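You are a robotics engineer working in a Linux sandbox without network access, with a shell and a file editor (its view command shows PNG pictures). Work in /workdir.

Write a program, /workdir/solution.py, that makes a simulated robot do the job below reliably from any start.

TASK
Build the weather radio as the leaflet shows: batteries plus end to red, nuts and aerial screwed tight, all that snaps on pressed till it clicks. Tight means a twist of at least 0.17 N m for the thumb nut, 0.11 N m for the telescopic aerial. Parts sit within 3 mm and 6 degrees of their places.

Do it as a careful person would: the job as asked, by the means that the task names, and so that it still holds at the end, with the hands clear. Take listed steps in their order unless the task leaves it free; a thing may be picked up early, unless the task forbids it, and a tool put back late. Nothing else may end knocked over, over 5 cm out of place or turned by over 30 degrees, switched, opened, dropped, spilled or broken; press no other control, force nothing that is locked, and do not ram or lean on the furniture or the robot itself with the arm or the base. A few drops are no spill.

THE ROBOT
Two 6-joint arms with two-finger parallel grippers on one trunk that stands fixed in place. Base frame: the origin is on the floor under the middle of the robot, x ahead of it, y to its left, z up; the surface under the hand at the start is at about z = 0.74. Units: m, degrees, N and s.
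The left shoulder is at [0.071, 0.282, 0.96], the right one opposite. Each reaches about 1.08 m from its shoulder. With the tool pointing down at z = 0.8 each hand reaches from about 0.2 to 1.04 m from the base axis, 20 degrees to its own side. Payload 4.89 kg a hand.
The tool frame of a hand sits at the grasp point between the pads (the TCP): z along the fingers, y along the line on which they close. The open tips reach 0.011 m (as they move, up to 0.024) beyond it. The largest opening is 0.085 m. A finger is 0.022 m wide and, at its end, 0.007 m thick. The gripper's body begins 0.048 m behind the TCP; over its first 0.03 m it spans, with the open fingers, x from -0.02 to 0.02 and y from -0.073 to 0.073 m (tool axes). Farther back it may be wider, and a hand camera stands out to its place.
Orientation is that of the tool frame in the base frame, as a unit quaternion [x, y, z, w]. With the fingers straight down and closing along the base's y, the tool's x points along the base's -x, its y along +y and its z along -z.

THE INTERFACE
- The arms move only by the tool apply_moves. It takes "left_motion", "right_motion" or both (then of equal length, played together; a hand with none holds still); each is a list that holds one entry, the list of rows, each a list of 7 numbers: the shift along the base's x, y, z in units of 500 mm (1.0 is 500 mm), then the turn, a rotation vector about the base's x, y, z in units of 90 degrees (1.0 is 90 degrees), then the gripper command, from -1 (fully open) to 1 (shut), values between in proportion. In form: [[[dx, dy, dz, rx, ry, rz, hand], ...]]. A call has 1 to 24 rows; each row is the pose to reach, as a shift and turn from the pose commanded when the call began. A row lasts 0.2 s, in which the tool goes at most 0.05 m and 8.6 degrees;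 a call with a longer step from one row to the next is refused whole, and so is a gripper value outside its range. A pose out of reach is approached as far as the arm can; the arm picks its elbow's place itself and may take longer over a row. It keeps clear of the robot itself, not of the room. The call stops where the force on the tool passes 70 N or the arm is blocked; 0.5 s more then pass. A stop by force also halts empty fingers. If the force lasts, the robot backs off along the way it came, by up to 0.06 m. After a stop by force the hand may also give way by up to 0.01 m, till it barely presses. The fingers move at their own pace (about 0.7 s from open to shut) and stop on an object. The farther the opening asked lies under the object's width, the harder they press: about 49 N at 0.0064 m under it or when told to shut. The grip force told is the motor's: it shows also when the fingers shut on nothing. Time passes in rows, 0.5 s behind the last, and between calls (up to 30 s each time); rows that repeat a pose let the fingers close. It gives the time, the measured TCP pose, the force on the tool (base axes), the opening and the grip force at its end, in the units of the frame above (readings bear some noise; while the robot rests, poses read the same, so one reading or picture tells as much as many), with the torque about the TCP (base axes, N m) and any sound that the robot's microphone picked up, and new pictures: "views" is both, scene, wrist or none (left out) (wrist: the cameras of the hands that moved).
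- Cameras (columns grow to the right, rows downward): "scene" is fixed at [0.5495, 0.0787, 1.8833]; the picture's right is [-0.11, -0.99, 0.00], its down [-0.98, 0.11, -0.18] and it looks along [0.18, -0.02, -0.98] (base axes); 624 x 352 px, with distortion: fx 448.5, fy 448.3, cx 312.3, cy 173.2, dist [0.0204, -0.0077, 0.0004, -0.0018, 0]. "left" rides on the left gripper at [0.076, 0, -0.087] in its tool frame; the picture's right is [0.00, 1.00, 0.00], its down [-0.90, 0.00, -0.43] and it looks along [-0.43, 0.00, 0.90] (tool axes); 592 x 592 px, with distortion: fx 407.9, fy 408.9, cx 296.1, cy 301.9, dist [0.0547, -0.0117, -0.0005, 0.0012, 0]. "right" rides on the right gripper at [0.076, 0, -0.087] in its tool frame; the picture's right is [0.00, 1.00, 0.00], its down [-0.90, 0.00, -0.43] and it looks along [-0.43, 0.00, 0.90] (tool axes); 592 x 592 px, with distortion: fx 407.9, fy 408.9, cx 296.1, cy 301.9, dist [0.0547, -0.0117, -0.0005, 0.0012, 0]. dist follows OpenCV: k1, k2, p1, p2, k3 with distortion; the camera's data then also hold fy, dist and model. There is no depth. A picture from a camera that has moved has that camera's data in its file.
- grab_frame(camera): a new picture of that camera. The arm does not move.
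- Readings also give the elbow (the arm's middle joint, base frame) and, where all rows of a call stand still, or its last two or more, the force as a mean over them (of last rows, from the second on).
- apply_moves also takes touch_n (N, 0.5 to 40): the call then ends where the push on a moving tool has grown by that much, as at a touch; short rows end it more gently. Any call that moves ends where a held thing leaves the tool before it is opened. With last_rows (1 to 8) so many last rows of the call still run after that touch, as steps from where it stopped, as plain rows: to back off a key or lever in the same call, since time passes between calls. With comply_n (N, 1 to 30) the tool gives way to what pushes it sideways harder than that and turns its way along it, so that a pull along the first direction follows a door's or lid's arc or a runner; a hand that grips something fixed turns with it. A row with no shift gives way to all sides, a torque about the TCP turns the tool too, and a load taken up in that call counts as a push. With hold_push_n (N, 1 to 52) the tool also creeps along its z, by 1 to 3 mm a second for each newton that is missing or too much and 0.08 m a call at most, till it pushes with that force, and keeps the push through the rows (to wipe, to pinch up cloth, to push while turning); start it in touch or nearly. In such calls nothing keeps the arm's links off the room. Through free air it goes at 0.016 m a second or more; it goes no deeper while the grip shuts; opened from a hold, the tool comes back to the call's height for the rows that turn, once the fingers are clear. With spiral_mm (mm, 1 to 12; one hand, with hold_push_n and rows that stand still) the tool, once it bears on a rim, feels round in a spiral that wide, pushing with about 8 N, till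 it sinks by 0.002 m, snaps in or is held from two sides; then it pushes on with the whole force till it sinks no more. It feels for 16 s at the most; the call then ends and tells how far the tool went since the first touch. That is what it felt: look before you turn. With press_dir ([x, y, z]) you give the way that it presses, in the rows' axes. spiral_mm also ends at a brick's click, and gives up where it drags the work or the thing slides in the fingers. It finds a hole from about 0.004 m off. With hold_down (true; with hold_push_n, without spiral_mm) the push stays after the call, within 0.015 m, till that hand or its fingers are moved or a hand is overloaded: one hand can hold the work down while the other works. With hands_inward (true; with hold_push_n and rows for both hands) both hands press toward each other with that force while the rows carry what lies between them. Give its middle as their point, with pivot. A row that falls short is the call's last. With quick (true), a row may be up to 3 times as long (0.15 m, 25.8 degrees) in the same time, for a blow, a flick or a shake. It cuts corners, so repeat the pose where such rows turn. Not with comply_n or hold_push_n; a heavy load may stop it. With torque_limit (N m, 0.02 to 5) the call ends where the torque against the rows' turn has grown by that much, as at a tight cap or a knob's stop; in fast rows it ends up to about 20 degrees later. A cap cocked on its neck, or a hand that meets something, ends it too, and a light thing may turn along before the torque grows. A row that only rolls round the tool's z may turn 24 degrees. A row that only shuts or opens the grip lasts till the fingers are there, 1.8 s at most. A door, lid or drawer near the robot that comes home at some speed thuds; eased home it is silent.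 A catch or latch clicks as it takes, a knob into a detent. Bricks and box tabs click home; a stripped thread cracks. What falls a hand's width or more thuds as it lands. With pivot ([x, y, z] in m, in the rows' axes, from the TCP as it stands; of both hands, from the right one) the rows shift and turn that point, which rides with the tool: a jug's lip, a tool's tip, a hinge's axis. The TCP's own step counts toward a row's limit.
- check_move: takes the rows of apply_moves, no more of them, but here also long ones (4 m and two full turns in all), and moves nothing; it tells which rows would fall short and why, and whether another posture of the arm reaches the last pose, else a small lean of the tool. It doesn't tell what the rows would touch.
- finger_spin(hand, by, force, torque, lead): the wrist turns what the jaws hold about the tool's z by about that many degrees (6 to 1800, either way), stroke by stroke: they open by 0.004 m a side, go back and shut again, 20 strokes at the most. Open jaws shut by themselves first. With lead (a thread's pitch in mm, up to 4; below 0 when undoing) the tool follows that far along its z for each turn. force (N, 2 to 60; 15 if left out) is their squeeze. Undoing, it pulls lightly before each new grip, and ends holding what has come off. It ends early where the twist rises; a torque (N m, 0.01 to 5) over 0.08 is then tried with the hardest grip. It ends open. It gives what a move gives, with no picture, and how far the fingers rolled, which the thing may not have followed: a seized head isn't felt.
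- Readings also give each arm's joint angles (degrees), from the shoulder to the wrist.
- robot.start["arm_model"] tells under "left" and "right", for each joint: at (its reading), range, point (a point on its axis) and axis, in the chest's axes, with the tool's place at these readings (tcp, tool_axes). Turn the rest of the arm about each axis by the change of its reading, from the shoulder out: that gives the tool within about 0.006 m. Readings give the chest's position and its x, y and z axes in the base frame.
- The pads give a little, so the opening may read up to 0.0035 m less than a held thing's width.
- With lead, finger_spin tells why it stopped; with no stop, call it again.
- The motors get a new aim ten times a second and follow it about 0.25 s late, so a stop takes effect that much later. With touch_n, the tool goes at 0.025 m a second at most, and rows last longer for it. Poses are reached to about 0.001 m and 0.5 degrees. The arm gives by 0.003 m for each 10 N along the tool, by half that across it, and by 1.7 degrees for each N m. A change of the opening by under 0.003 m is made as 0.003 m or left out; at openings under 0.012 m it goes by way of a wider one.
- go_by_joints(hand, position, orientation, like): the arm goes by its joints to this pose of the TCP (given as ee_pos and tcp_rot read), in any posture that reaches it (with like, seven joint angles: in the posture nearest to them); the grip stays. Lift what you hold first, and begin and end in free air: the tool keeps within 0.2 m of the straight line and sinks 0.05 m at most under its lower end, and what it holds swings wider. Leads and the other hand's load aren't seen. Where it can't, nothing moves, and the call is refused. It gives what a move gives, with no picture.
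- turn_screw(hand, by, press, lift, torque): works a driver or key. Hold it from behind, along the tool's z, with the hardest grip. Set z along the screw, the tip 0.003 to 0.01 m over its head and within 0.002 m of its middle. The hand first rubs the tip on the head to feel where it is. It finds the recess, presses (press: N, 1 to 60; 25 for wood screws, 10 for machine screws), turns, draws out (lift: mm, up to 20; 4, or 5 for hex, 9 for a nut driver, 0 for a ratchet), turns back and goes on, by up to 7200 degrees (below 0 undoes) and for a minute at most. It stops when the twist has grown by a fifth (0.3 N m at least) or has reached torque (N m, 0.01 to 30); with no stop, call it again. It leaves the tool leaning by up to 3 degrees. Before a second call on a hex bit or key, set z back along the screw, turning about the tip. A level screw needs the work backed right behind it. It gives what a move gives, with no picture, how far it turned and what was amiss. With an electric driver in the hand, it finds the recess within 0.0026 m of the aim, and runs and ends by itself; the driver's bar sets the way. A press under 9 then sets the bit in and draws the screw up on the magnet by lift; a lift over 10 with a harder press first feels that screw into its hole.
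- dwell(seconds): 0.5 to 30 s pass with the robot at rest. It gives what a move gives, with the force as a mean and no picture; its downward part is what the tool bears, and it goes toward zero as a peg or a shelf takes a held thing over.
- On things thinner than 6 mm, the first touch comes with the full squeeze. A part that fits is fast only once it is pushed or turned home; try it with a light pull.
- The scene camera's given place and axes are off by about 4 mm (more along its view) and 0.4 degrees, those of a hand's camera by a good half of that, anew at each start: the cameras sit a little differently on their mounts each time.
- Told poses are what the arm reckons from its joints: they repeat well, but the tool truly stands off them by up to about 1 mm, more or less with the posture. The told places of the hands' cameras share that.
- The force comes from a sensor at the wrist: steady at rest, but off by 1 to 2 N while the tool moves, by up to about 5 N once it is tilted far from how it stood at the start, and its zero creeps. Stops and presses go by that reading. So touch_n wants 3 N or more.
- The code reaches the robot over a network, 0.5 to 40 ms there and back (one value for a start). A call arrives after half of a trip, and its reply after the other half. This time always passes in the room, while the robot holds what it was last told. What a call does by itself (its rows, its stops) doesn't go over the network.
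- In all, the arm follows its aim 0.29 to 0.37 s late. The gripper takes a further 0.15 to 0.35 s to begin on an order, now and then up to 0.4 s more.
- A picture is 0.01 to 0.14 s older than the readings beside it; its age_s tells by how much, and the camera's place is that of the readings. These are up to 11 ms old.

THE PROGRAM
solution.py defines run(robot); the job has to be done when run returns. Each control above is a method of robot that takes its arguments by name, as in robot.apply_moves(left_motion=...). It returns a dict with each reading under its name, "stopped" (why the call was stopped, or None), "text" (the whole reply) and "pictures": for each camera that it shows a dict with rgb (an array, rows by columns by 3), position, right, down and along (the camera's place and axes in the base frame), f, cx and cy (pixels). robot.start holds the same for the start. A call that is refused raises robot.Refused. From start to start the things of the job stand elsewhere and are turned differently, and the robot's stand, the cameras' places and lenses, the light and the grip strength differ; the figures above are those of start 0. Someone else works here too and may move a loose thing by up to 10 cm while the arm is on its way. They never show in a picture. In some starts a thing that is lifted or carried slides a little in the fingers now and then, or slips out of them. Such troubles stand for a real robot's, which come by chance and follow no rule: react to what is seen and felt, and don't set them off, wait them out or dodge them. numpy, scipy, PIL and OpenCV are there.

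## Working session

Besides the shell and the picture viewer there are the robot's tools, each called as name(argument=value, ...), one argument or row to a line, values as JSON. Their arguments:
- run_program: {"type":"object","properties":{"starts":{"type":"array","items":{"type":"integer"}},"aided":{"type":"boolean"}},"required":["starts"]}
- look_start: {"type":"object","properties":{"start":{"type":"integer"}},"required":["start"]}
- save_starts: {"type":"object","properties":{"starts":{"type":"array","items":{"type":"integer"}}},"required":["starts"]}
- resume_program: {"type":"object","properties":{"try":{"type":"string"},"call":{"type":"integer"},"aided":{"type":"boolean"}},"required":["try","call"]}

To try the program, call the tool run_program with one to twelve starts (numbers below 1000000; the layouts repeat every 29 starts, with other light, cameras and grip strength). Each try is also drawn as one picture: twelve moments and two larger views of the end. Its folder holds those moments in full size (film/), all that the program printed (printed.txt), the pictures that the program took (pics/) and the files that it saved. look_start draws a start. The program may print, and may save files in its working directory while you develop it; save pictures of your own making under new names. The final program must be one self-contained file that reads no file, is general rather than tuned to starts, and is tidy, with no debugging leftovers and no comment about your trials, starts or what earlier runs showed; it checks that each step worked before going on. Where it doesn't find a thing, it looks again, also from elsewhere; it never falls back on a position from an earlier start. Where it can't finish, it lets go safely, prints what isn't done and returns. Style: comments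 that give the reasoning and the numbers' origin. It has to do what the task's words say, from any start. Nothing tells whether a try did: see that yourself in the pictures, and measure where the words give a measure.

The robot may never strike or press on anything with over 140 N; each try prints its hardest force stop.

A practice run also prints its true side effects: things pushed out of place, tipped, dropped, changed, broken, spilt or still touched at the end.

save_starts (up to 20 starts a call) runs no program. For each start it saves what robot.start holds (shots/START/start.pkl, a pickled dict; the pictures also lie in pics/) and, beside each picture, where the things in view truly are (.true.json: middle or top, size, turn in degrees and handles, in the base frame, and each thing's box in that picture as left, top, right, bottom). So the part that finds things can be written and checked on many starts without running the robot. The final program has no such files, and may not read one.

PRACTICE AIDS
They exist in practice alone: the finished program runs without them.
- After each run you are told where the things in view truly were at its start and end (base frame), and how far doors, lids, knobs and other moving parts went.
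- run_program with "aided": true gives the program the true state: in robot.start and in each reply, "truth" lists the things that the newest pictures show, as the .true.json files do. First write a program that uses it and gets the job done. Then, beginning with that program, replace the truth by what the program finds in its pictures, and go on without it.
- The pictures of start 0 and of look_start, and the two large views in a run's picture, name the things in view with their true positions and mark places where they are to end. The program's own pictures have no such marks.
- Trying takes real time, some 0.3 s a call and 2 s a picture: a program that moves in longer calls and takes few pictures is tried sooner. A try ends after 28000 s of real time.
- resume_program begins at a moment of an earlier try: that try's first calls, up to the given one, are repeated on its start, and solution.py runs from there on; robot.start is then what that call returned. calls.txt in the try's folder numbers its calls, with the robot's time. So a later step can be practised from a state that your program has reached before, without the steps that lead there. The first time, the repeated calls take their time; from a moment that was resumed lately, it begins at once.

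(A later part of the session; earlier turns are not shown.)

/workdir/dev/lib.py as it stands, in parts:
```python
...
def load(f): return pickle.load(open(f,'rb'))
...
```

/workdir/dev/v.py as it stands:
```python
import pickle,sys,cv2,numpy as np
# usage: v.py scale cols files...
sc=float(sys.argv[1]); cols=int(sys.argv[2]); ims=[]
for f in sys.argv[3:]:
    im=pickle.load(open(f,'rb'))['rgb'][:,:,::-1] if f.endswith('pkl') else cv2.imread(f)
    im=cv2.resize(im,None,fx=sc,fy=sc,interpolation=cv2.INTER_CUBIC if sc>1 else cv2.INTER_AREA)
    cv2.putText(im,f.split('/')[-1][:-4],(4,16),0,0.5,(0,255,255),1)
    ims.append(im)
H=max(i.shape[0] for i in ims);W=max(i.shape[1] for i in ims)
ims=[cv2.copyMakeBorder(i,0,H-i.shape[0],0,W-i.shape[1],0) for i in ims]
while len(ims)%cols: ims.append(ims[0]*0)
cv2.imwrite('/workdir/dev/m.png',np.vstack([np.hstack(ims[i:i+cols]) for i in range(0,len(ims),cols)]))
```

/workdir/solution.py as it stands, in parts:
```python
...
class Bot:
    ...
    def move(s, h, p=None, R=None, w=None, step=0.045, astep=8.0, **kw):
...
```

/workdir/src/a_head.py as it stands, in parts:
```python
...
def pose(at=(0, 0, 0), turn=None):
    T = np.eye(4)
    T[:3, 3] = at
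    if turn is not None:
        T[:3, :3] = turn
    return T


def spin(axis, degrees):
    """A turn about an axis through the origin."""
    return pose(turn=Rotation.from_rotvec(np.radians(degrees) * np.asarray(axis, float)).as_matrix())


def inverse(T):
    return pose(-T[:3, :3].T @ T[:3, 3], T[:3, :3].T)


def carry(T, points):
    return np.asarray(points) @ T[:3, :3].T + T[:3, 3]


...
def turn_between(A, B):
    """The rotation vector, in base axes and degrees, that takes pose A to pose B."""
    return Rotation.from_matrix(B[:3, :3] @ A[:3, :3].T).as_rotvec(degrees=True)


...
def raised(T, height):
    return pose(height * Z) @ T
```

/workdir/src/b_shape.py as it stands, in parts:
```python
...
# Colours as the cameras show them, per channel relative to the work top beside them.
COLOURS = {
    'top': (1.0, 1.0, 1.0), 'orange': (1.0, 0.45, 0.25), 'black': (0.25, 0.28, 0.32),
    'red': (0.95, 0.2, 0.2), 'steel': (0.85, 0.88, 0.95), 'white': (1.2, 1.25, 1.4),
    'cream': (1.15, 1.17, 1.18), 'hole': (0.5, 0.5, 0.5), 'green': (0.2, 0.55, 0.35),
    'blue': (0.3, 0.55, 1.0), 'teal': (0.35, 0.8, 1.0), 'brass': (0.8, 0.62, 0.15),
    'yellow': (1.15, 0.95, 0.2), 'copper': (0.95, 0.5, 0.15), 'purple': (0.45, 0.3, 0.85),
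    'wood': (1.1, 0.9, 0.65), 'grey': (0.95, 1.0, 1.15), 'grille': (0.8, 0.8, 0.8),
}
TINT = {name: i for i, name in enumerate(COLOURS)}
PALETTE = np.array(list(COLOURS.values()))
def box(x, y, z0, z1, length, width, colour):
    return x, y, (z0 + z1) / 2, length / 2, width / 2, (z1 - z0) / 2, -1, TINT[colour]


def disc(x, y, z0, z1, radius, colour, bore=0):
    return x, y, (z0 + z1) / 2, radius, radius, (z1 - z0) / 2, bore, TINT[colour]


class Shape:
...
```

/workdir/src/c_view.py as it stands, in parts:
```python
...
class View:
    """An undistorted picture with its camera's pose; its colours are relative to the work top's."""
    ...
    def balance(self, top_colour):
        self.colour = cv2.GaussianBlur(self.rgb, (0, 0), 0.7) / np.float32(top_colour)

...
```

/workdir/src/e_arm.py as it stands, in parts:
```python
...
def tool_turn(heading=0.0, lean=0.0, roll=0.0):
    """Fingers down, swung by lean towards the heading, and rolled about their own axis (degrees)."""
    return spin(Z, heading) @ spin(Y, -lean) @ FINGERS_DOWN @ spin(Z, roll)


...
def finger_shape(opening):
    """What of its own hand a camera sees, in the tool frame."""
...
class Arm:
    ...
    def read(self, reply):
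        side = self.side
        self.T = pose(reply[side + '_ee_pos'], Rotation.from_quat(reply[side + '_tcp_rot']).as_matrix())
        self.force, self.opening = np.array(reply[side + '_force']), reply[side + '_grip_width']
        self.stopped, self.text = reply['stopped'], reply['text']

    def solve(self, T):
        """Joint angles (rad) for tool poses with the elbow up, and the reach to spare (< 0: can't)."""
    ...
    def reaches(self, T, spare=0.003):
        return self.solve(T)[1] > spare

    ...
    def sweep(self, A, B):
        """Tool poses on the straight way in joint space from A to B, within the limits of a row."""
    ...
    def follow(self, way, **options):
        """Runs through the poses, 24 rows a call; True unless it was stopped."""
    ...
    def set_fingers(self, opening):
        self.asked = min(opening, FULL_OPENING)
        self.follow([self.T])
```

View /workdir/dev/m1.png

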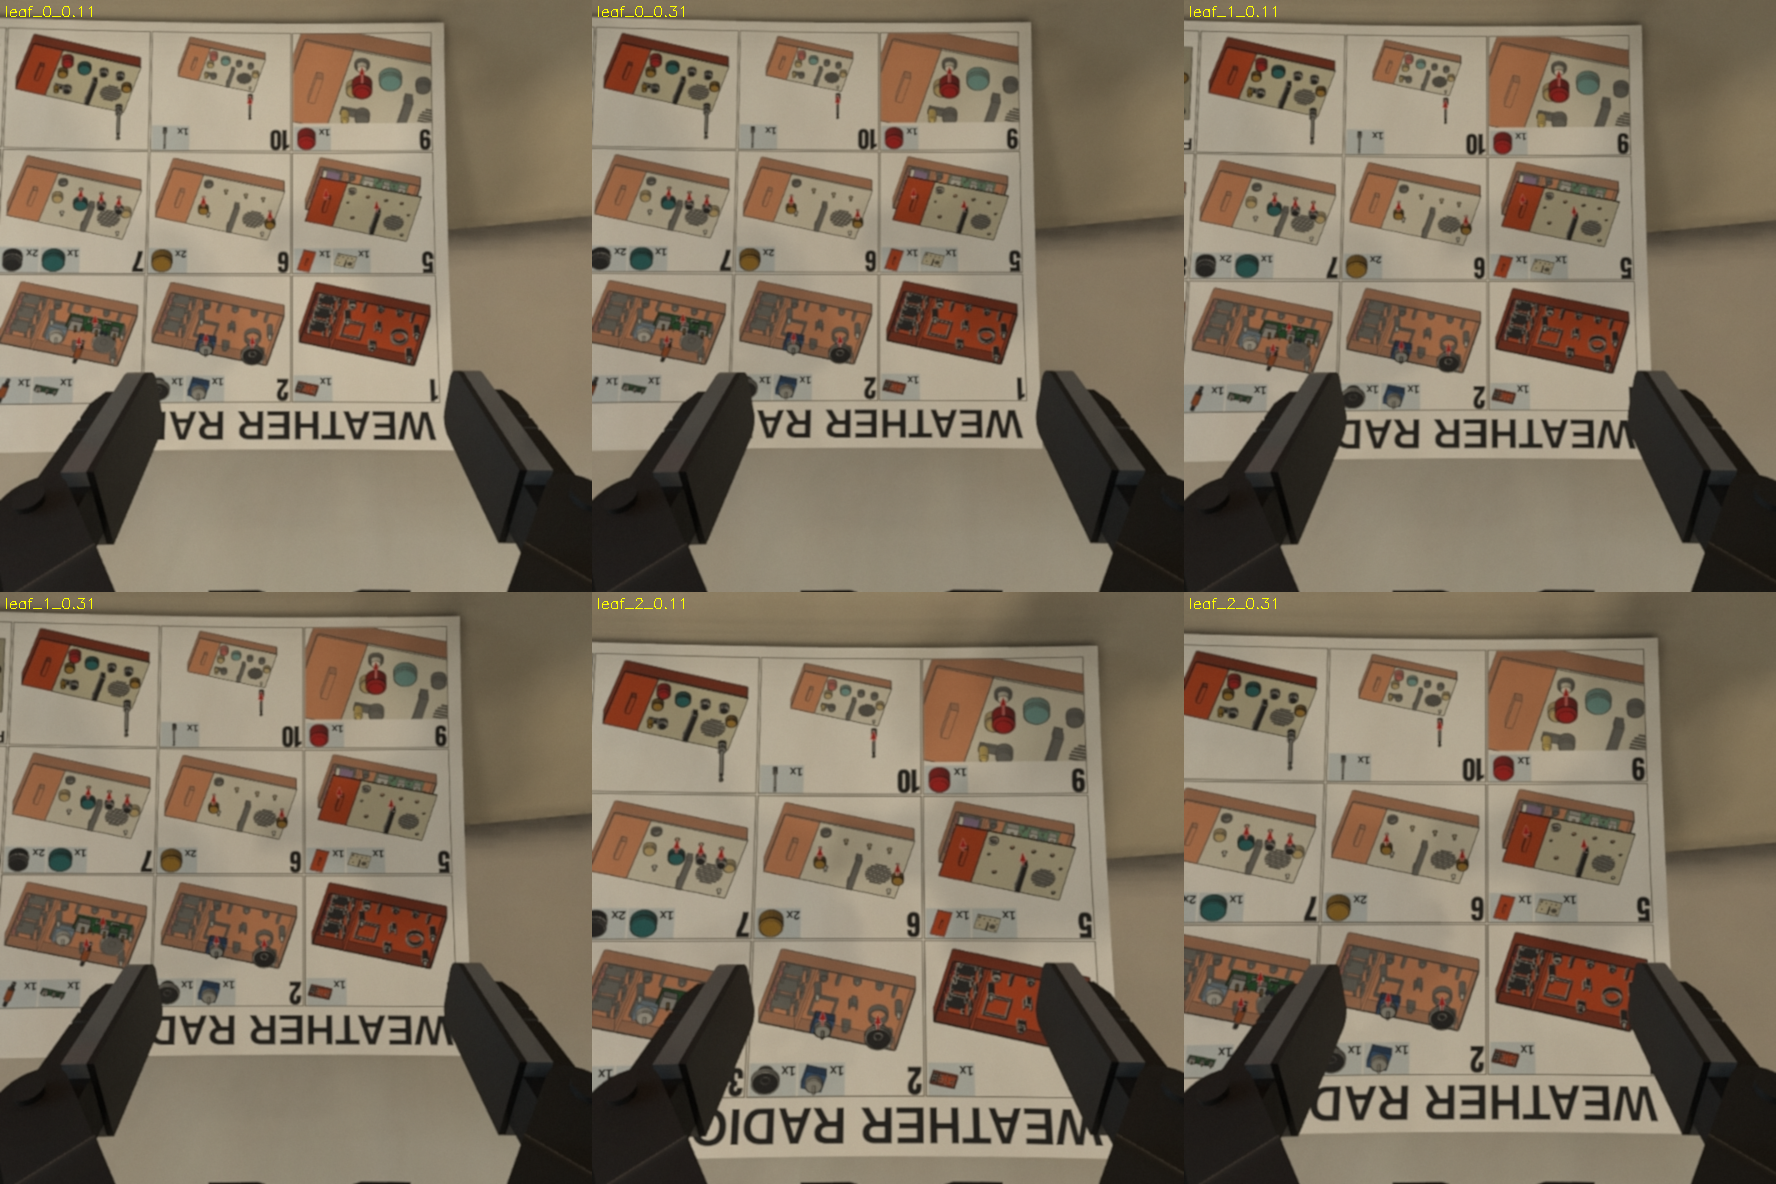

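View /workdir/dev/m.png

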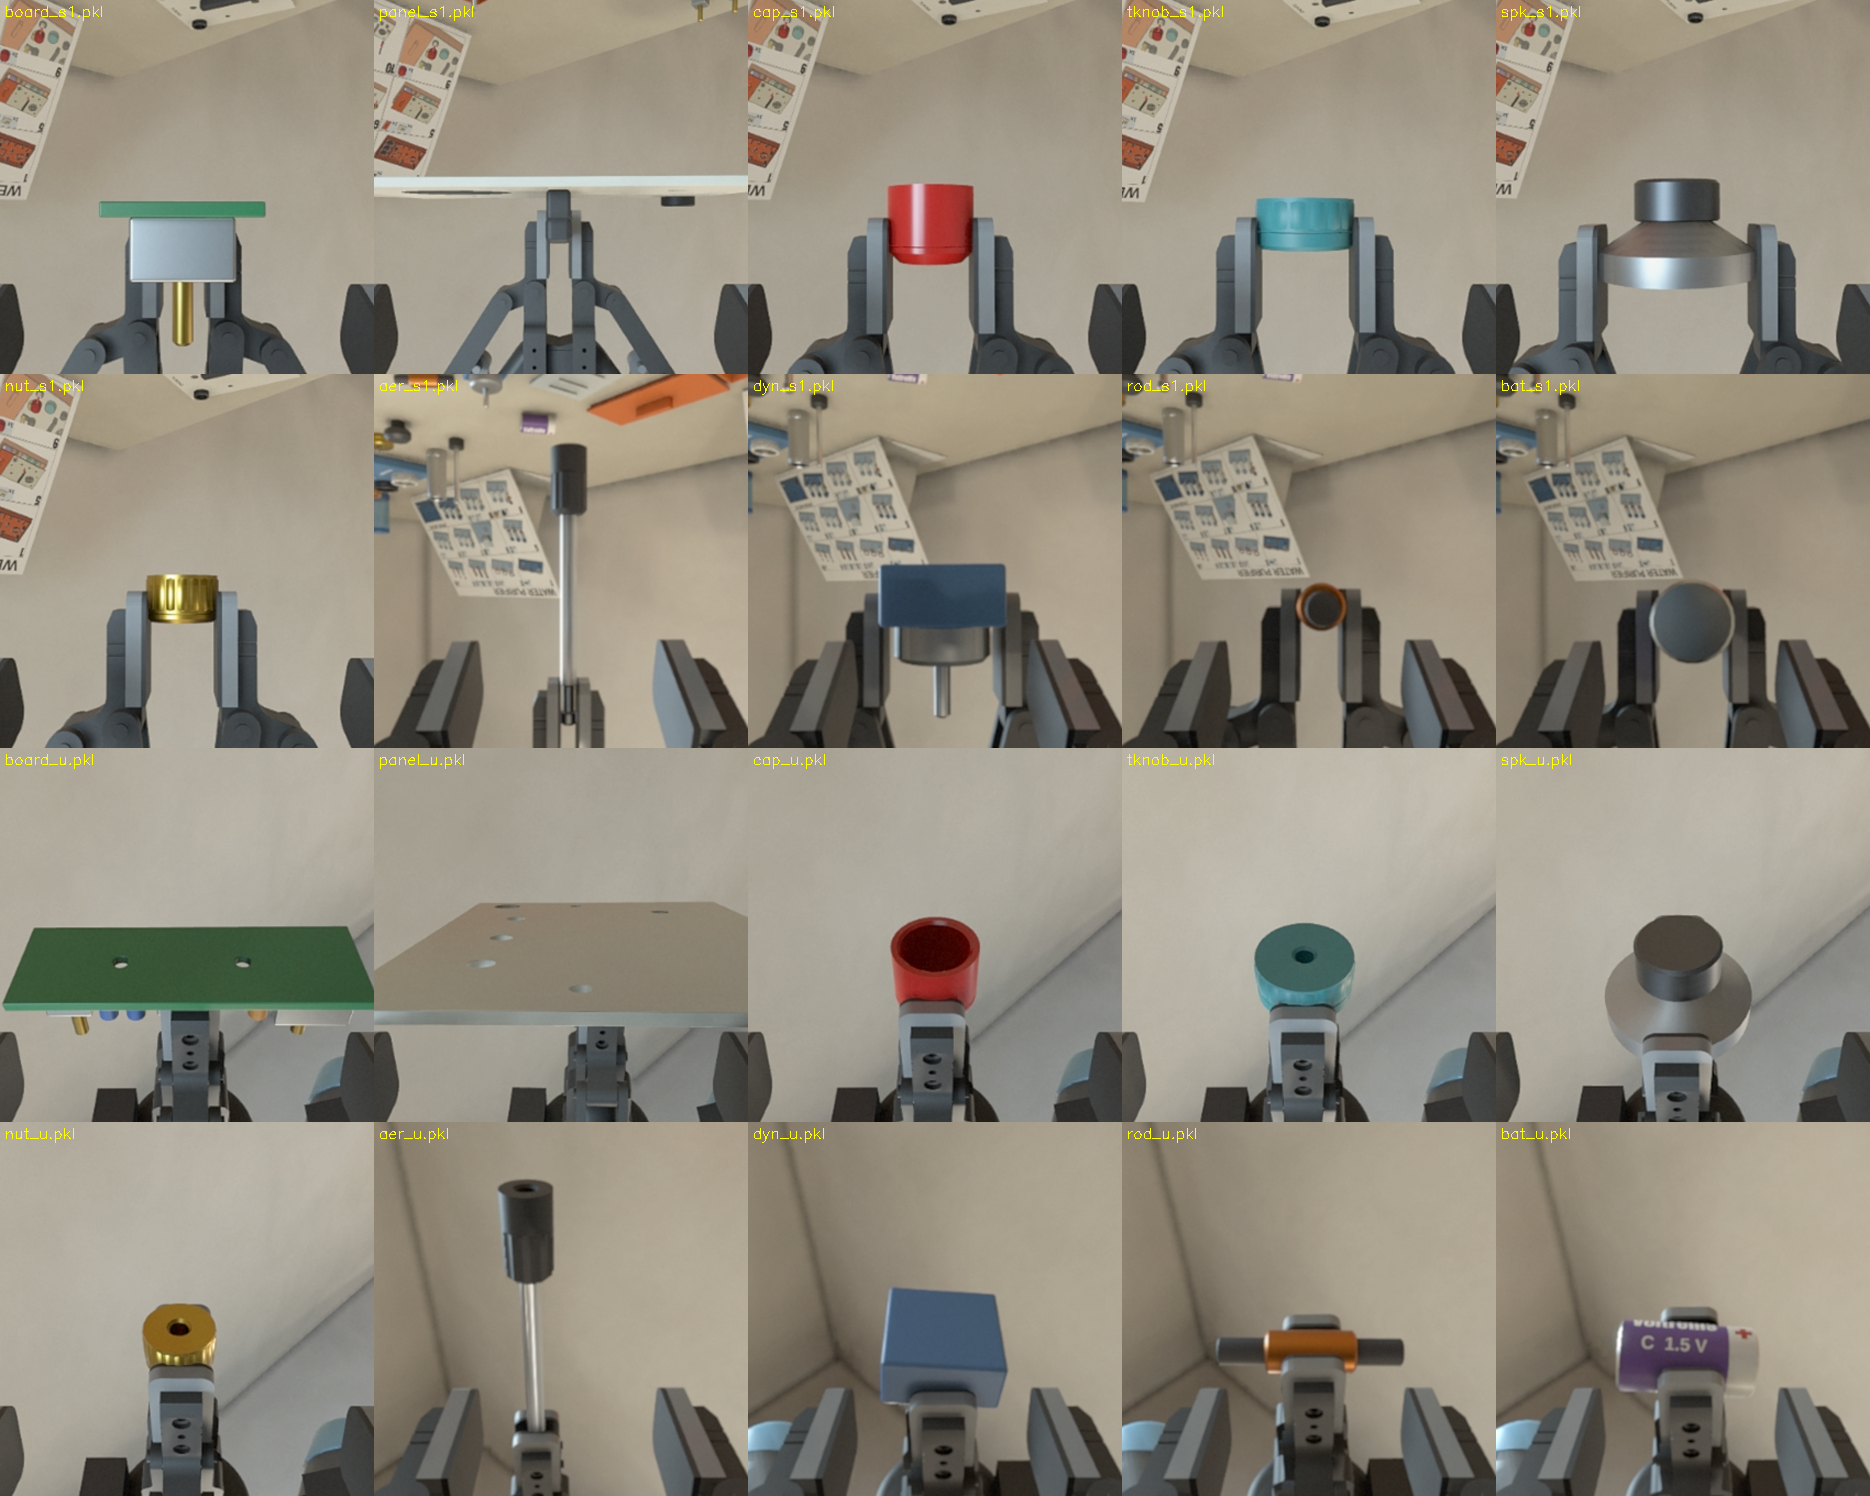

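```bash
cd /workdir; python - <<'E'
import re
s=open('src/b_shape.py').read()
a=s.index("COLOURS = {"); b=s.index("TINT =")
s=s[:a]+'''COLOURS = {
    'top': (1.0, 1.0, 1.0), 'orange': (1.05, 0.48, 0.29), 'black': (0.3, 0.31, 0.35),
    'red': (0.94, 0.23, 0.22), 'steel': (0.8, 0.85, 0.94), 'white': (1.2, 1.28, 1.42),
    'cream': (1.14, 1.18, 1.24), 'hole': (0.5, 0.5, 0.5), 'green': (0.24, 0.5, 0.36),
    'blue': (0.33, 0.53, 0.91), 'teal': (0.37, 0.81, 1.0), 'brass': (0.75, 0.6, 0.17),
    'yellow': (1.2, 1.0, 0.25), 'copper': (0.75, 0.38, 0.13), 'purple': (0.42, 0.31, 0.7),
    'wood': (1.1, 0.9, 0.65), 'grey': (0.95, 1.0, 1.15),
}
'''+s[b:]
open('src/b_shape.py','w').write(s)
E
cat > src/d_parts.py <<'E'


# ---------------------------------------------------------------------------------------------
# The kit, as measured on close-up pictures. The chassis' x points to its battery bay.
# ---------------------------------------------------------------------------------------------

NUT_STUDS, AERIAL_STUD, LAMP = [(-122, -11), (45, -13)], (-122, 62), (45, -58)
SHAFTS, DYNAMO_AT, CELL_ROWS = [(-95, -46), (-52, -46), (-2, -46)], (20, 36), (-43.2, 0, 43.2)

CHASSIS = Shape(
    box(0, 0, 2, 6, 279, 159, 'orange'), box(64, 0, 6, 41.5, 4, 154, 'orange'),
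    *[box(0, s * 78.5, 2, 41.5, 280, 3, 'orange') for s in (-1, 1)],
    *[box(s * 138.5, 0, 2, 41.5, 3, 160, 'orange') for s in (-1, 1)],
    disc(-90, 25, 6, 20, 20, 'black', 16), disc(*LAMP, 6, 42, 9, 'black', 5),
    *[disc(*at, 6, 42, 7, 'black') for at in NUT_STUDS + [AERIAL_STUD]],
    *[disc(*at, 42, 57, 3, 'steel') for at in NUT_STUDS + [AERIAL_STUD]],
    *[disc(x, -46, 6, 18, 8, 'black') for x in (-74, -28)], *[disc(x, -46, 18, 27, 2, 'steel') for x in (-74, -28)],
    *[box(x, -46, 6, 18, 6, 36, 'black') for x in (-106, 10)],
    *[box(20, 36 + s * 22.75, 6, 12, 49, 3.5, 'black') for s in (-1, 1)],
    *[box(20 + s * 22.75, 36, 6, 12, 3.5, 49, 'black') for s in (-1, 1)],
    *[box(-34.3, y, 6, 21.5, 17, 6, 'black') for y in (8, 60)],
    *[box(-34.3 + s * 7.1, y, 21.5, 30, 2.5, 6, 'black') for y in (8, 60) for s in (-1, 1)],
    *[box(-34.3, y, 6, 29, 9.5, 2.5, 'black') for y in (-1.5, 69.7)],
    *[solid for y in CELL_ROWS for solid in (
        box(102, y, 6, 13.7, 40, 32, 'black'), box(130, y, 6, 34.4, 4, 17.5, 'red'),
        box(73.7, y, 6, 34.4, 4, 17.5, 'black'),
        *[box(102 + a * 17, y + b * 15, 13.7, 25.5, 5.5, 2.5, 'black') for a in (-1, 1) for b in (-1, 1)])],
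    spacing=2)
PANEL = Shape(
    box(-38.5, 0, 0, 4, 203, 160, 'cream'), box(-38.2, 22, 17.5, 28, 12, 78, 'black'),
    *[box(-38.2, y, 4, 17.5, 11, 10, 'black') for y in (-12, 56)],
    disc(*LAMP, 4, 9.5, 11.5, 'black', 8.5), disc(*LAMP, 4, 4.1, 8.5, 'hole'),
    *[disc(*at, 4, 4.1, 3.4, 'hole') for at in NUT_STUDS], disc(*AERIAL_STUD, 4, 4.1, 4.3, 'hole'),
    *[disc(*at, 4, 4.1, 5.1, 'hole') for at in SHAFTS + [DYNAMO_AT]],
    *[box(-90, 25 + y, 4, 4.1, 2 * np.sqrt(27 ** 2 - y ** 2), 2.2, 'black') for y in range(-24, 25, 6)], spacing=2)
BOARD = Shape(
    box(0, 0, 0, 4, 128, 42, 'green'), box(46, 0, 4, 21, 28, 28, 'steel'), box(-25, -14.5, 4, 6, 18, 7, 'black'),
    *[box(x, 0, 4, 21, 18, 18, 'steel') for x in (-47, -4)], *[disc(x, 0, 21, 41, 2.8, 'brass') for x in (-47, -4, 46)],
    *[disc(x, y, 4, 13.7, 3.3, colour)
      for x, y, colour in ((-30, 14, 'blue'), (-20, 14, 'blue'), (25, 14, 'copper'), (16, -14, 'black'))])
SPEAKER = Shape(disc(0, 0, 0, 15, 15, 'black'), disc(0, 0, 15, 22, 19, 'steel'), disc(0, 0, 22, 32.6, 27, 'steel'),
                disc(0, 0, 32.6, 32.8, 24.3, 'black'))
DYNAMO = Shape(box(0, 0, 0, 20, 39.6, 39.6, 'blue'), disc(0, 0, 20, 32, 17, 'steel'), disc(0, 0, 32, 53, 3, 'steel'))
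ROD = Shape(disc(0, 0, -33, 33, 5, 'black'), disc(0, 0, -15, 15, 7.8, 'copper'))
BATTERY = Shape(disc(0, 0, -25, 11.8, 12.8, 'purple'), disc(0, 0, 11.8, 23, 12.8, 'white'), disc(0, 0, 23, 25, 3.3, 'steel'))
LID = Shape(box(0, 0, 5, 9, 75, 160, 'orange'), box(0, 0, 0, 5, 66, 152, 'orange'), box(0, 0, 9, 24, 10, 50, 'orange'))
NUT = Shape(disc(0, 0, 0, 14.5, 12.5, 'brass'))
SMALL_KNOB = Shape(disc(0, 0, 0, 16, 10.9, 'black'))
TUNING_KNOB = Shape(disc(0, 0, 0, 16, 16.9, 'teal'))
CRANK = Shape(disc(0, 0, 0, 16.5, 11, 'black'), box(18, 0, 0, 5.8, 30, 10, 'black'), disc(27.7, 0, 5.8, 26.3, 5.6, 'yellow'))
BULB = Shape(disc(0, 0, 0, 12, 4.5, 'steel'), disc(0, 0, 12, 28, 7, 'white'), disc(0, 0, 28, 31, 4.5, 'white'), spacing=1)
CAP = Shape(disc(0, 0, 0, 23, 14.9, 'red'), disc(0, 0, 23, 27.5, 12.3, 'red'))
AERIAL = Shape(disc(0, 0, 0, 34, 9, 'black'), disc(0, 0, 34, 116, 3.3, 'steel'), disc(0, 0, 116, 134, 4.2, 'black'))
E
cat > dev/x.py <<'E'
# experiment helpers (start 0)
import pickle
M1=@M1@
def topcol(v):
    im=v.rgb[::4,::4].reshape(-1,3); r,g,b=im.T+1
    m=(r/g>0.9)&(r/g<1.3)&(b/g>0.65)&(b/g<1.15)&(g>70)
    return np.median(im[m],0)
def yawof(T): return np.degrees(np.arctan2(T[1,0],T[0,0]))
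def P(x,y,yw,z=.74): return pose([x,y,z])@spin(Z,yw)
def mm(*a): return pose(np.array(a)*MM)
def go(a,T):
    if not a.reaches(T,0): print('UNREACH',T[:3,3],a.solve(T)[1],np.degrees(a.solve(T)[0]))
    if not a.follow(a.sweep(a.T,T)): print('go stopped',a.text[:300])
def shot(a,name=None):
    r=a.robot.grab_frame(camera=a.side); p=r['pictures'][a.side]
    if name: d=dict(p); d['T']=a.T; d['opening']=a.opening; d['truth']=r.get('truth'); pickle.dump(d,open(name+'.pkl','wb'))
    v=View(p); v.balance(topcol(v)); v.T=v.told@np.array(M1[a.side=='right']); v.fing=(Shape(*finger_shape(a.opening),spacing=50),a.T.copy()); return v
def st(a,tag,ref=None):
    t=a.text; snd=[l for l in t.split('\n') if any(k in l.lower() for k in ('sound','click','heard','microph','stopp','spiral','sank','felt'))]
    p=a.T[:3,3] if ref is None else carry(inverse(ref),a.T[:3,3])
    print(f'  {tag}: {np.round(p*1000,1)} F {a.force} w {a.opening}',snd)
def rel(A,B):
    D=inverse(A)@B; return f'{np.round(D[:3,3]*1000,1)} {np.round(turn_between(np.eye(4),D),1)}'
def head(a,p): return np.degrees(np.arctan2(p[1]-a.base[1],p[0]-a.base[0]))
def park(a): go(a,pose([0.45,0.45*a.out,1.05])@tool_turn())
E
cat > dev/mk.py <<'E'
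import sys,glob,pickle,numpy as np
s=''.join(open(f).read() for f in sorted(glob.glob('/workdir/src/[a-e]_*.py')))
s+=open('/workdir/dev/x.py').read().replace('@M1@',repr([m.tolist() for m in pickle.load(open('/workdir/dev/M1.pkl','rb'))]))
s+=open('/workdir/dev/'+sys.argv[1]).read()
open('/workdir/solution.py','w').write(s)
E
cat > dev/e2.py <<'E'
def run(robot):
    L,R=Arm(robot,'left'),Arm(robot,'right')
    print(robot.start['text'][:1500])
    C=P(.815,.0445,-90)
    def lying(x,y,yw,r): return pose([x,y,.74+r*MM])@spin(Z,yw)@spin(Y,90)
    def job(a,name,shape,T,seat,G,w,leeway=[.01,.01,.001,1e-4,1e-4,.1],forces=(8,15,25,40),up=0.07,wrel=None):
        print(name)
        a.asked=w
        go(a,raised(T@G,up+0.04)); go(a,raised(T@G,up)); v=shot(a,name+'_a')
        a.move(raised(T@G,0.03)); v2=shot(a,name+'_b')
        T2,sh=fit([v,v2],shape,T,leeway,[v.fing]); print('  fit',rel(T,T2),round(sh,2)); T=T2
        a.move(T@G,0.008); a.set_fingers(0); st(a,'grip'); H=inverse(a.T)@T
        a.move(raised(a.T,0.03),0.01); a.move(raised(a.T,up-0.03)); v=shot(a,name+'_h')
        T2,sh=fit([v],shape,a.T@H,[.003,.003,.003,.05,.05,.05],[v.fing]); print('  inhand',rel(H,inverse(a.T)@T2),round(sh,2))
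        S=C@seat@G
        go(a,raised(a.T,0.03)); go(a,raised(S,0.09)); a.move(raised(S,0.03)); v=shot(a,name+'_s')
        C2,sh=fit([v],CHASSIS,C,[.01,.01,.001,1e-4,1e-4,.1],[v.fing,(shape,a.T@inverse(G))]); print('  chassis',rel(C,C2),round(sh,2))
        S=C2@seat@G; ref=pose(S[:3,3])
        a.move(raised(S,0.025)); a.move(raised(S,-0.004),0.003,touch_n=4); st(a,'touch',ref); print(a.text[:700] if name=='dyn' else '',end='')
        for f in forces:
            a.follow([a.T]*6,hold_push_n=f); st(a,f'push {f}',ref)
        if name=='dyn': print(a.text)
        a.move(raised(a.T,0.004),0.002); st(a,'ease',ref)
        a.move(raised(a.T,0.012),0.002,touch_n=6); st(a,'pull',ref)
        a.move(raised(S,-0.004),0.003,touch_n=10); st(a,'down',ref)
        a.set_fingers(wrel or w); a.move(raised(a.T,0.08)); shot(a,name+'_e')
    park(L)
    job(R,'dyn',DYNAMO,P(.741,-.285,19-90),C0:=mm(20,36,6)@spin(Z,0),mm(0,0,33)@tool_turn(0,0,0)@spin(Z,0),0.055)
    park(R)
    job(L,'spk',SPEAKER,P(.684,.011,-90),mm(-90,25,6),mm(0,0,38)@tool_turn(),0.07,leeway=[.01,.01,.001,1e-4,1e-4,1e-4])
    job(L,'board',BOARD,P(.684,.426,171),mm(-48,-46,18),mm(-4,0,31)@tool_turn(180,0,0),0.035)
    park(L)
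E
python dev/mk.py e2.py; cat >> /tmp/chk.py <<'E'
E
cd dev; python - <<'E'
from lib import *
class R: start=load('../shots/0/start.pkl')
print(R.start.keys())
E
```

```text
dict_keys(['stopped', 'text', 'time_s', 'left_ee_pos', 'left_tcp_rot', 'left_force', 'left_wrist_torque', 'left_grip_width', 'left_grasp_force', 'left_joint angles', 'left_elbow', 'right_ee_pos', 'right_tcp_rot', 'right_force', 'right_wrist_torque', 'right_grip_width', 'right_grasp_force', 'right_joint angles', 'right_elbow', 'chest position', 'chest axes', 'pictures', 'arm_model'])
```

```bash
cd /workdir; sed -i 's/,0.055)$/,0.055,wrel=0.048)/' dev/e2.py; python dev/mk.py e2.py; python -c "import solution"
```

```text
(no output)
```

run_program(
  starts=[0],
  aided=true,
)

```text
start 0: the program ran to its end; ended at 120 s after 81 calls; force stops 0; side effects: none; picture: runs/008_start0/film.png
truly, at the start (base frame, m): radio chassis middle [0.815, 0.045, 0.769], turned -90.0 degrees; loudspeaker middle [0.684, 0.011, 0.756], turned -25.0 degrees; dynamo middle [0.741, -0.285, 0.766], turned 19.0 degrees; tuner board middle [0.684, 0.426, 0.76], turned 171.0 degrees; radio panel middle [0.875, 0.357, 0.754], turned 72.0 degrees; ferrite rod middle [0.714, -0.365, 0.748], turned 44.0 degrees; radio battery middle [0.953, 0.077, 0.753], turned -106.0 degrees; radio battery middle [0.677, 0.078, 0.753], turned 178.0 degrees; radio battery middle [0.884, -0.364, 0.753], turned 33.0 degrees; battery lid middle [0.945, -0.215, 0.752], turned 0.0 degrees; thumb nut middle [0.616, -0.004, 0.748], turned -154.0 degrees; thumb nut middle [0.734, -0.2, 0.748], turned 36.0 degrees; telescopic aerial middle [0.664, -0.248, 0.815], turned -80.0 degrees; small knob middle [0.954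, -0.028, 0.749], turned -105.0 degrees; small knob middle [0.95, 0.171, 0.749], turned -15.0 degrees; tuning knob middle [0.612, 0.112, 0.749], turned 38.0 degrees
truly, at the end (base frame, m): radio chassis middle [0.815, 0.045, 0.769], turned -90.0 degrees; loudspeaker middle [0.839, 0.135, 0.762], turned -26.0 degrees; dynamo middle [0.852, 0.026, 0.772], turned 0.0 degrees; tuner board middle [0.769, 0.092, 0.778], turned -90.0 degrees; radio panel middle [0.875, 0.357, 0.754], turned 72.0 degrees; ferrite rod middle [0.714, -0.365, 0.748], turned 44.0 degrees; radio battery middle [0.953, 0.077, 0.753], turned -106.0 degrees; radio battery middle [0.677, 0.078, 0.753], turned 178.0 degrees; radio battery middle [0.884, -0.364, 0.753], turned 33.0 degrees; battery lid middle [0.945, -0.215, 0.752], turned 0.0 degrees; thumb nut middle [0.616, -0.004, 0.748], turned -154.0 degrees; thumb nut middle [0.734, -0.2, 0.748], turned 36.0 degrees; telescopic aerial middle [0.664, -0.248, 0.815], turned -80.0 degrees; small knob middle [0.954, -0.028, 0.749], turned -105.0 degrees; small knob middle [0.95, 0.171, 0.749], turned -15.0 degrees; tuning knob middle [0.612, 0.112, 0.749], turned 38.0 degrees
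0.02]
left_grip_width: 0.0853
left_grasp_force: 0.1
left_joint angles: [-24.5, -16.1, 0.0, 117.3, 101.3, 89.9, -24.5]
left_elbow: [-0.0439, 0.3652, 1.3681]
right_ee_pos: [0.8518, 0.024, 0.7777]
right_tcp_rot: [0.708, 0.706, 0.003, -0.001]
right_force: [-7.9, -5.7, 38.7]
right_mean force: [-7.25, -5.18, 35.97]
right_wrist_torque: [0.07, 0.33, 0.06]
right_grip_width: 0.04
right_grasp_force: 48.1
right_joint angles: [20.7, 74.6, 0.0, 23.5, 98.2, 89.8, 111.0]
right_elbow: [0.4411, -0.269, 1.0729]
right joints allow a turn about the tool's z of: [60.0, -280.0]
chest position: [-0.0011, -0.0002, 0.96]
chest axes: [[1.0, 0.0, 0.0013], [0.0, 1.0, 0.0002], [-0.0013, -0.0002, 1.0]]
  ease: [ 0.8  0.1 -1.1] F [-6.1 -4.6 32.4] w 0.04 []
  pull: [ 0.8  0.2 -1.3] F [-0.7 -3.3 11.9] w 0.04 []
  down: [ 0.8  0.1 -1.3] F [-0.7 -4.1 17.7] w 0.04 []
spk
  fit [-0.1  0.7  0. ] [-0. -0. -0.] 0.76
  grip: [685.   11.  777.8] F [-0.1 -0.6  0.3] w 0.0536 []
  inhand [-0.1  0.5  0.4] [ 0.  -0.3 -0. ] 0.83
  chassis [-0.6  0.3 -0.3] [ 0.  -0.  -0.1] 0.58
  touch: [-0.4  0.3  0.2] F [ 0.  -0.3  0.3] w 0.0536 ["stopped in row 10 (left hand): the force on the tool changed by as much as was asked; the commanded pose now lies on the row's line, as far along as the tool got"]
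  push 8: [-0.3  0.3  0.2] F [-1.7  0.4  6.1] w 0.0536 []
  push 15: [-0.2  0.4  0.1] F [-4.4  1.3 13.2] w 0.0536 []
  push 25: [ 0.4 -0.   0.1] F [-2.7  1.2 21.8] w 0.0536 []
  push 40: [ 0.6 -0.4 -6.5] F [-8.5  2.  33.9] w 0.0536 []
  ease: [ 0.8 -0.5 -6.6] F [-4.6  1.2 26.1] w 0.0536 []
  pull: [ 0.8 -0.6 -6.7] F [ 0.3 -0.2  5.6] w 0.0536 []
  down: [-0.7  0.3 -6. ] F [ 1.4 -2.4  0.2] w 0.0536 []
board
  fit [-0.2  0.2 -0.3] [ 0.   0.  -0.3] 0.8
  grip: [688.2 425.2 770.7] F [ 0.  -0.2  0.4] w 0.0181 []
  inhand [-0.3 -0.2  0.1] [ 0.2  0.4 -0.1] 0.73
  chassis [-0.2  0.5  0.2] [ 0.   0.  -0.3] 0.57
  touch: [ 0.1 -0.1 -0.7] F [-1.3 -0.2  2.5] w 0.0181 ["stopped in row 10 (left hand): the force on the tool changed by as much as was asked; the commanded pose now lies on the row's line, as far along as the tool got"]
  push 8: [ 0.1 -0.1 -0.7] F [-4.7  0.6  9.8] w 0.0181 []
  push 15: [ 0.  -0.1 -0.8] F [-1.2  0.7 12.6] w 0.0181 []
  push 25: [ 0.1 -0.1 -0.8] F [-7.7  2.2 24.3] w 0.0181 []
  push 40: [ 0.1 -0.1 -0.9] F [-11.8   4.6  39.1] w 0.0181 []
  ease: [ 0.1 -0.1 -0.9] F [-9.6  3.6 31.3] w 0.0181 []
  pull: [ 0.2 -0.2 -0.9] F [-3.3  0.9  9.3] w 0.0181 []
  down: [ 0.1 -0.2 -0.9] F [ 0.   0.8 12.9] w 0.0181 []
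```

```bash
cd /workdir; head -80 runs/008_start0/printed.txt; cat runs/008_start0/calls.txt | cut -c1-220 | head -40; cd dev; python v.py 0.8 4 ../runs/008_start0/{dyn,spk,board}_{b,h,s,e}.pkl
```

```text
time_s: 0.0
left_ee_pos: [0.6434, 0.3309, 1.0047]
left_tcp_rot: [0.001, 1.0, -0.001, 0.001]
left_force: [0.0, 0.0, 0.0]
left_wrist_torque: [0.0, 0.0, 0.0]
left_grip_width: 0.0853
left_grasp_force: 0.1
left_joint angles: [-4.5, 14.0, 0.0, 94.7, 108.7, 89.9, -4.5]
left_elbow: [0.1631, 0.4209, 1.3722]
right_ee_pos: [0.5883, -0.2118, 1.0353]
right_tcp_rot: [0.0, 1.0, -0.001, 0.0]
right_force: [0.0, 0.0, 0.0]
right_wrist_torque: [0.0, 0.0, 0.0]
right_grip_width: 0.0853
right_grasp_force: 0.1
right_joint angles: [7.9, 9.9, 0.0, 95.0, 104.9, 90.1, 7.9]
right_elbow: [0.132, -0.4032, 1.3788]
chest position: [-0.0001, 0.0, 0.9599]
chest axes: [[1.0, 0.0, 0.0], [0.0, 1.0, 0.0], [0.0, 0.0, 1.0]]
dyn
  fit [ 1.2 -0.8 -0.4] [-0.  -0.  -0.3] 0.78
  grip: [ 740.3 -287.1  771.7] F [-0.2 -0.3  0.3] w 0.04 []
  inhand [ 0.9 -0.7 -1.4] [-0.2  0.3 -0.1] 0.58
  chassis [ 0.4  0.1 -0.2] [ 0.  -0.  -0.3] 0.69
  touch: [ 0.6  0.  -0.3] F [ 0.1 -0.2  0.8] w 0.04 ["stopped in row 10 (right hand): the force on the tool changed by as much as was asked; the commanded pose now lies on the row's line, as far along as the tool got"]
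time_s: 21.6
left_ee_pos: [0.45, 0.4495, 1.05]
left_tcp_rot: [0.001, 1.0, -0.001, 0.001]
left_force: [-0.2, -0.3, 0.0]
left_wrist_torque: [0.02, -0.01, 0.01]
left_grip_width: 0.0853
left_grasp_force: 0.0
left_joint angles: [-24.5, -16.1, 0.0, 117.3, 101.3, 89.9, -24.5]
left_elbow: [-0.0439, 0.3652, 1.3681]
right_ee_pos: [0.8516, 0.0239, 0.7785]
right_tcp_rot: [0.71, 0.704, 0.0, -0.004]
right_force: [0.1, -0.2, 0.8]
right_wrist_torque: [-0.01, -0.03, 0.02]
right_grip_width: 0.04
right_grasp_force: 47.7
right_joint angles: [20.7, 74.6, 0.0, 23.1, 97.5, 89.6, 111.2]
right_elbow: [0.441, -0.2689, 1.073]
right joints allow a turn about the tool's z of: [60.0, -280.0]
chest position: [-0.0001, 0.0  push 8: [ 0.7  0.2 -0.5] F [-2.5 -0.4  7. ] w 0.04 []
  push 15: [ 0.6  0.4 -0.6] F [-3.8 -3.  17.4] w 0.04 []
  push 25: [ 0.9  0.  -0.9] F [-2.7 -3.4 23.3] w 0.04 []
  push 40: [ 0.8  0.1 -1.1] F [-7.9 -5.7 38.7] w 0.04 []
time_s: 29.2
left_ee_pos: [0.4485, 0.4497, 1.0507]
left_tcp_rot: [0.001, 1.0, -0.001, 0.002]
left_force: [-0.1, -0.5, 0.0]
left_mean force: [-0.2, -0.39, 0.07]
left_wrist_torque: [0.05, -0.01, 0.02]
left_grip_width: 0.0853
left_grasp_force: 0.1
left_joint angles: [-24.5, -16.1, 0.0, 117.3, 101.3, 89.9, -24.5]
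left_elbow: [-0.0439, 0.3652, 1.3681]
right_ee_pos: [0.8518, 0.024, 0.7777]
right_tcp_rot: [0.708, 0.706, 0.003, -0.001]
right_force: [-7.9, -5.7, 38.7]
right_mean force: [-7.25, -5.18, 35.97]
right_wrist_torque: [0.07, 0.33, 0.06]
right_grip_width: 0.04
right_grasp_force: 48.1
right_joint angles: [20.7, 74.6, 0.0, 23.5, 98.2, 89.8, 111.0]
right_elbow: [0.4411, -0.269, 1.0729]
right joints allow a turn about the tool's z of: [60.0, -280.0]
chest position: [-0.0011, -0.0002, 0.96]
chest axes: [[1.0, 0.0, 0.0013], [0.0, 1.0, 0.0002], [-0.0013, -0.0002, 1.0]]
  ease: [ 0.8  0.1 -1.1] F [-6.1 -4.6 32.4] w 0.04 []
  pull: [ 0.8  0.2 -1.3] F [-0.7 -3.3 11.9] w 0.04 []
  down: [ 0.8  0.1 -1.3] F [-0.7 -4.1 17.7] w 0.04 []
spk
  fit [-0.1  0.7  0. ] [-0. -0. -0.] 0.76
  grip: [685.   11.  777.8] F [-0.1 -0.6  0.3] w 0.0536 []
  inhand [-0.1  0.5  0.4] [ 0.  -0.3 -0. ] 0.83
  chassis [-0.6  0.3 -0.3] [ 0.  -0.  -0.1] 0.58
  touch: [-0.4  0.3  0.2] F [ 0.  -0.3  0.3] w 0.0536 ["stopped in row 10 (left hand): the force on the tool changed by as much as was asked; the commanded pose now lies on the row's line, as far along as the tool got"]
  push 8: [-0.3  0.3  0.2] F [-1.7  0.4  6.1] w 0.0536 []
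  push 15: [-0.2  0.4  0.1] F [-4.4  1.3 13.2] w 0.0536 []
1 1.9 s apply_moves
2 4.5 s apply_moves
3 5.4 s apply_moves
4 5.4 s grab_frame
5 6.5 s apply_moves
6 6.6 s grab_frame
7 8.1 s apply_moves
8 10.3 s apply_moves
9 11.9 s apply_moves
10 13.0 s apply_moves
11 13.0 s grab_frame
12 13.9 s apply_moves
13 16.6 s apply_moves
14 17.7 s apply_moves
15 17.7 s grab_frame
16 18.7 s apply_moves
17 21.6 s apply_moves
18 23.5 s apply_moves
19 25.4 s apply_moves
20 27.3 s apply_moves
21 29.2 s apply_moves
22 30.5 s apply_moves
23 32.6 s apply_moves
24 33.5 s apply_moves
25 35.7 s apply_moves
26 36.8 s apply_moves
27 36.8 s grab_frame
28 41.6 s apply_moves
29 46.5 s apply_moves
30 48.3 s apply_moves
31 48.3 s grab_frame
32 49.3 s apply_moves
33 49.3 s grab_frame
34 50.9 s apply_moves
35 53.1 s apply_moves
36 54.6 s apply_moves
37 55.7 s apply_moves
38 55.7 s grab_frame
39 56.7 s apply_moves
40 58.4 s apply_moves
```

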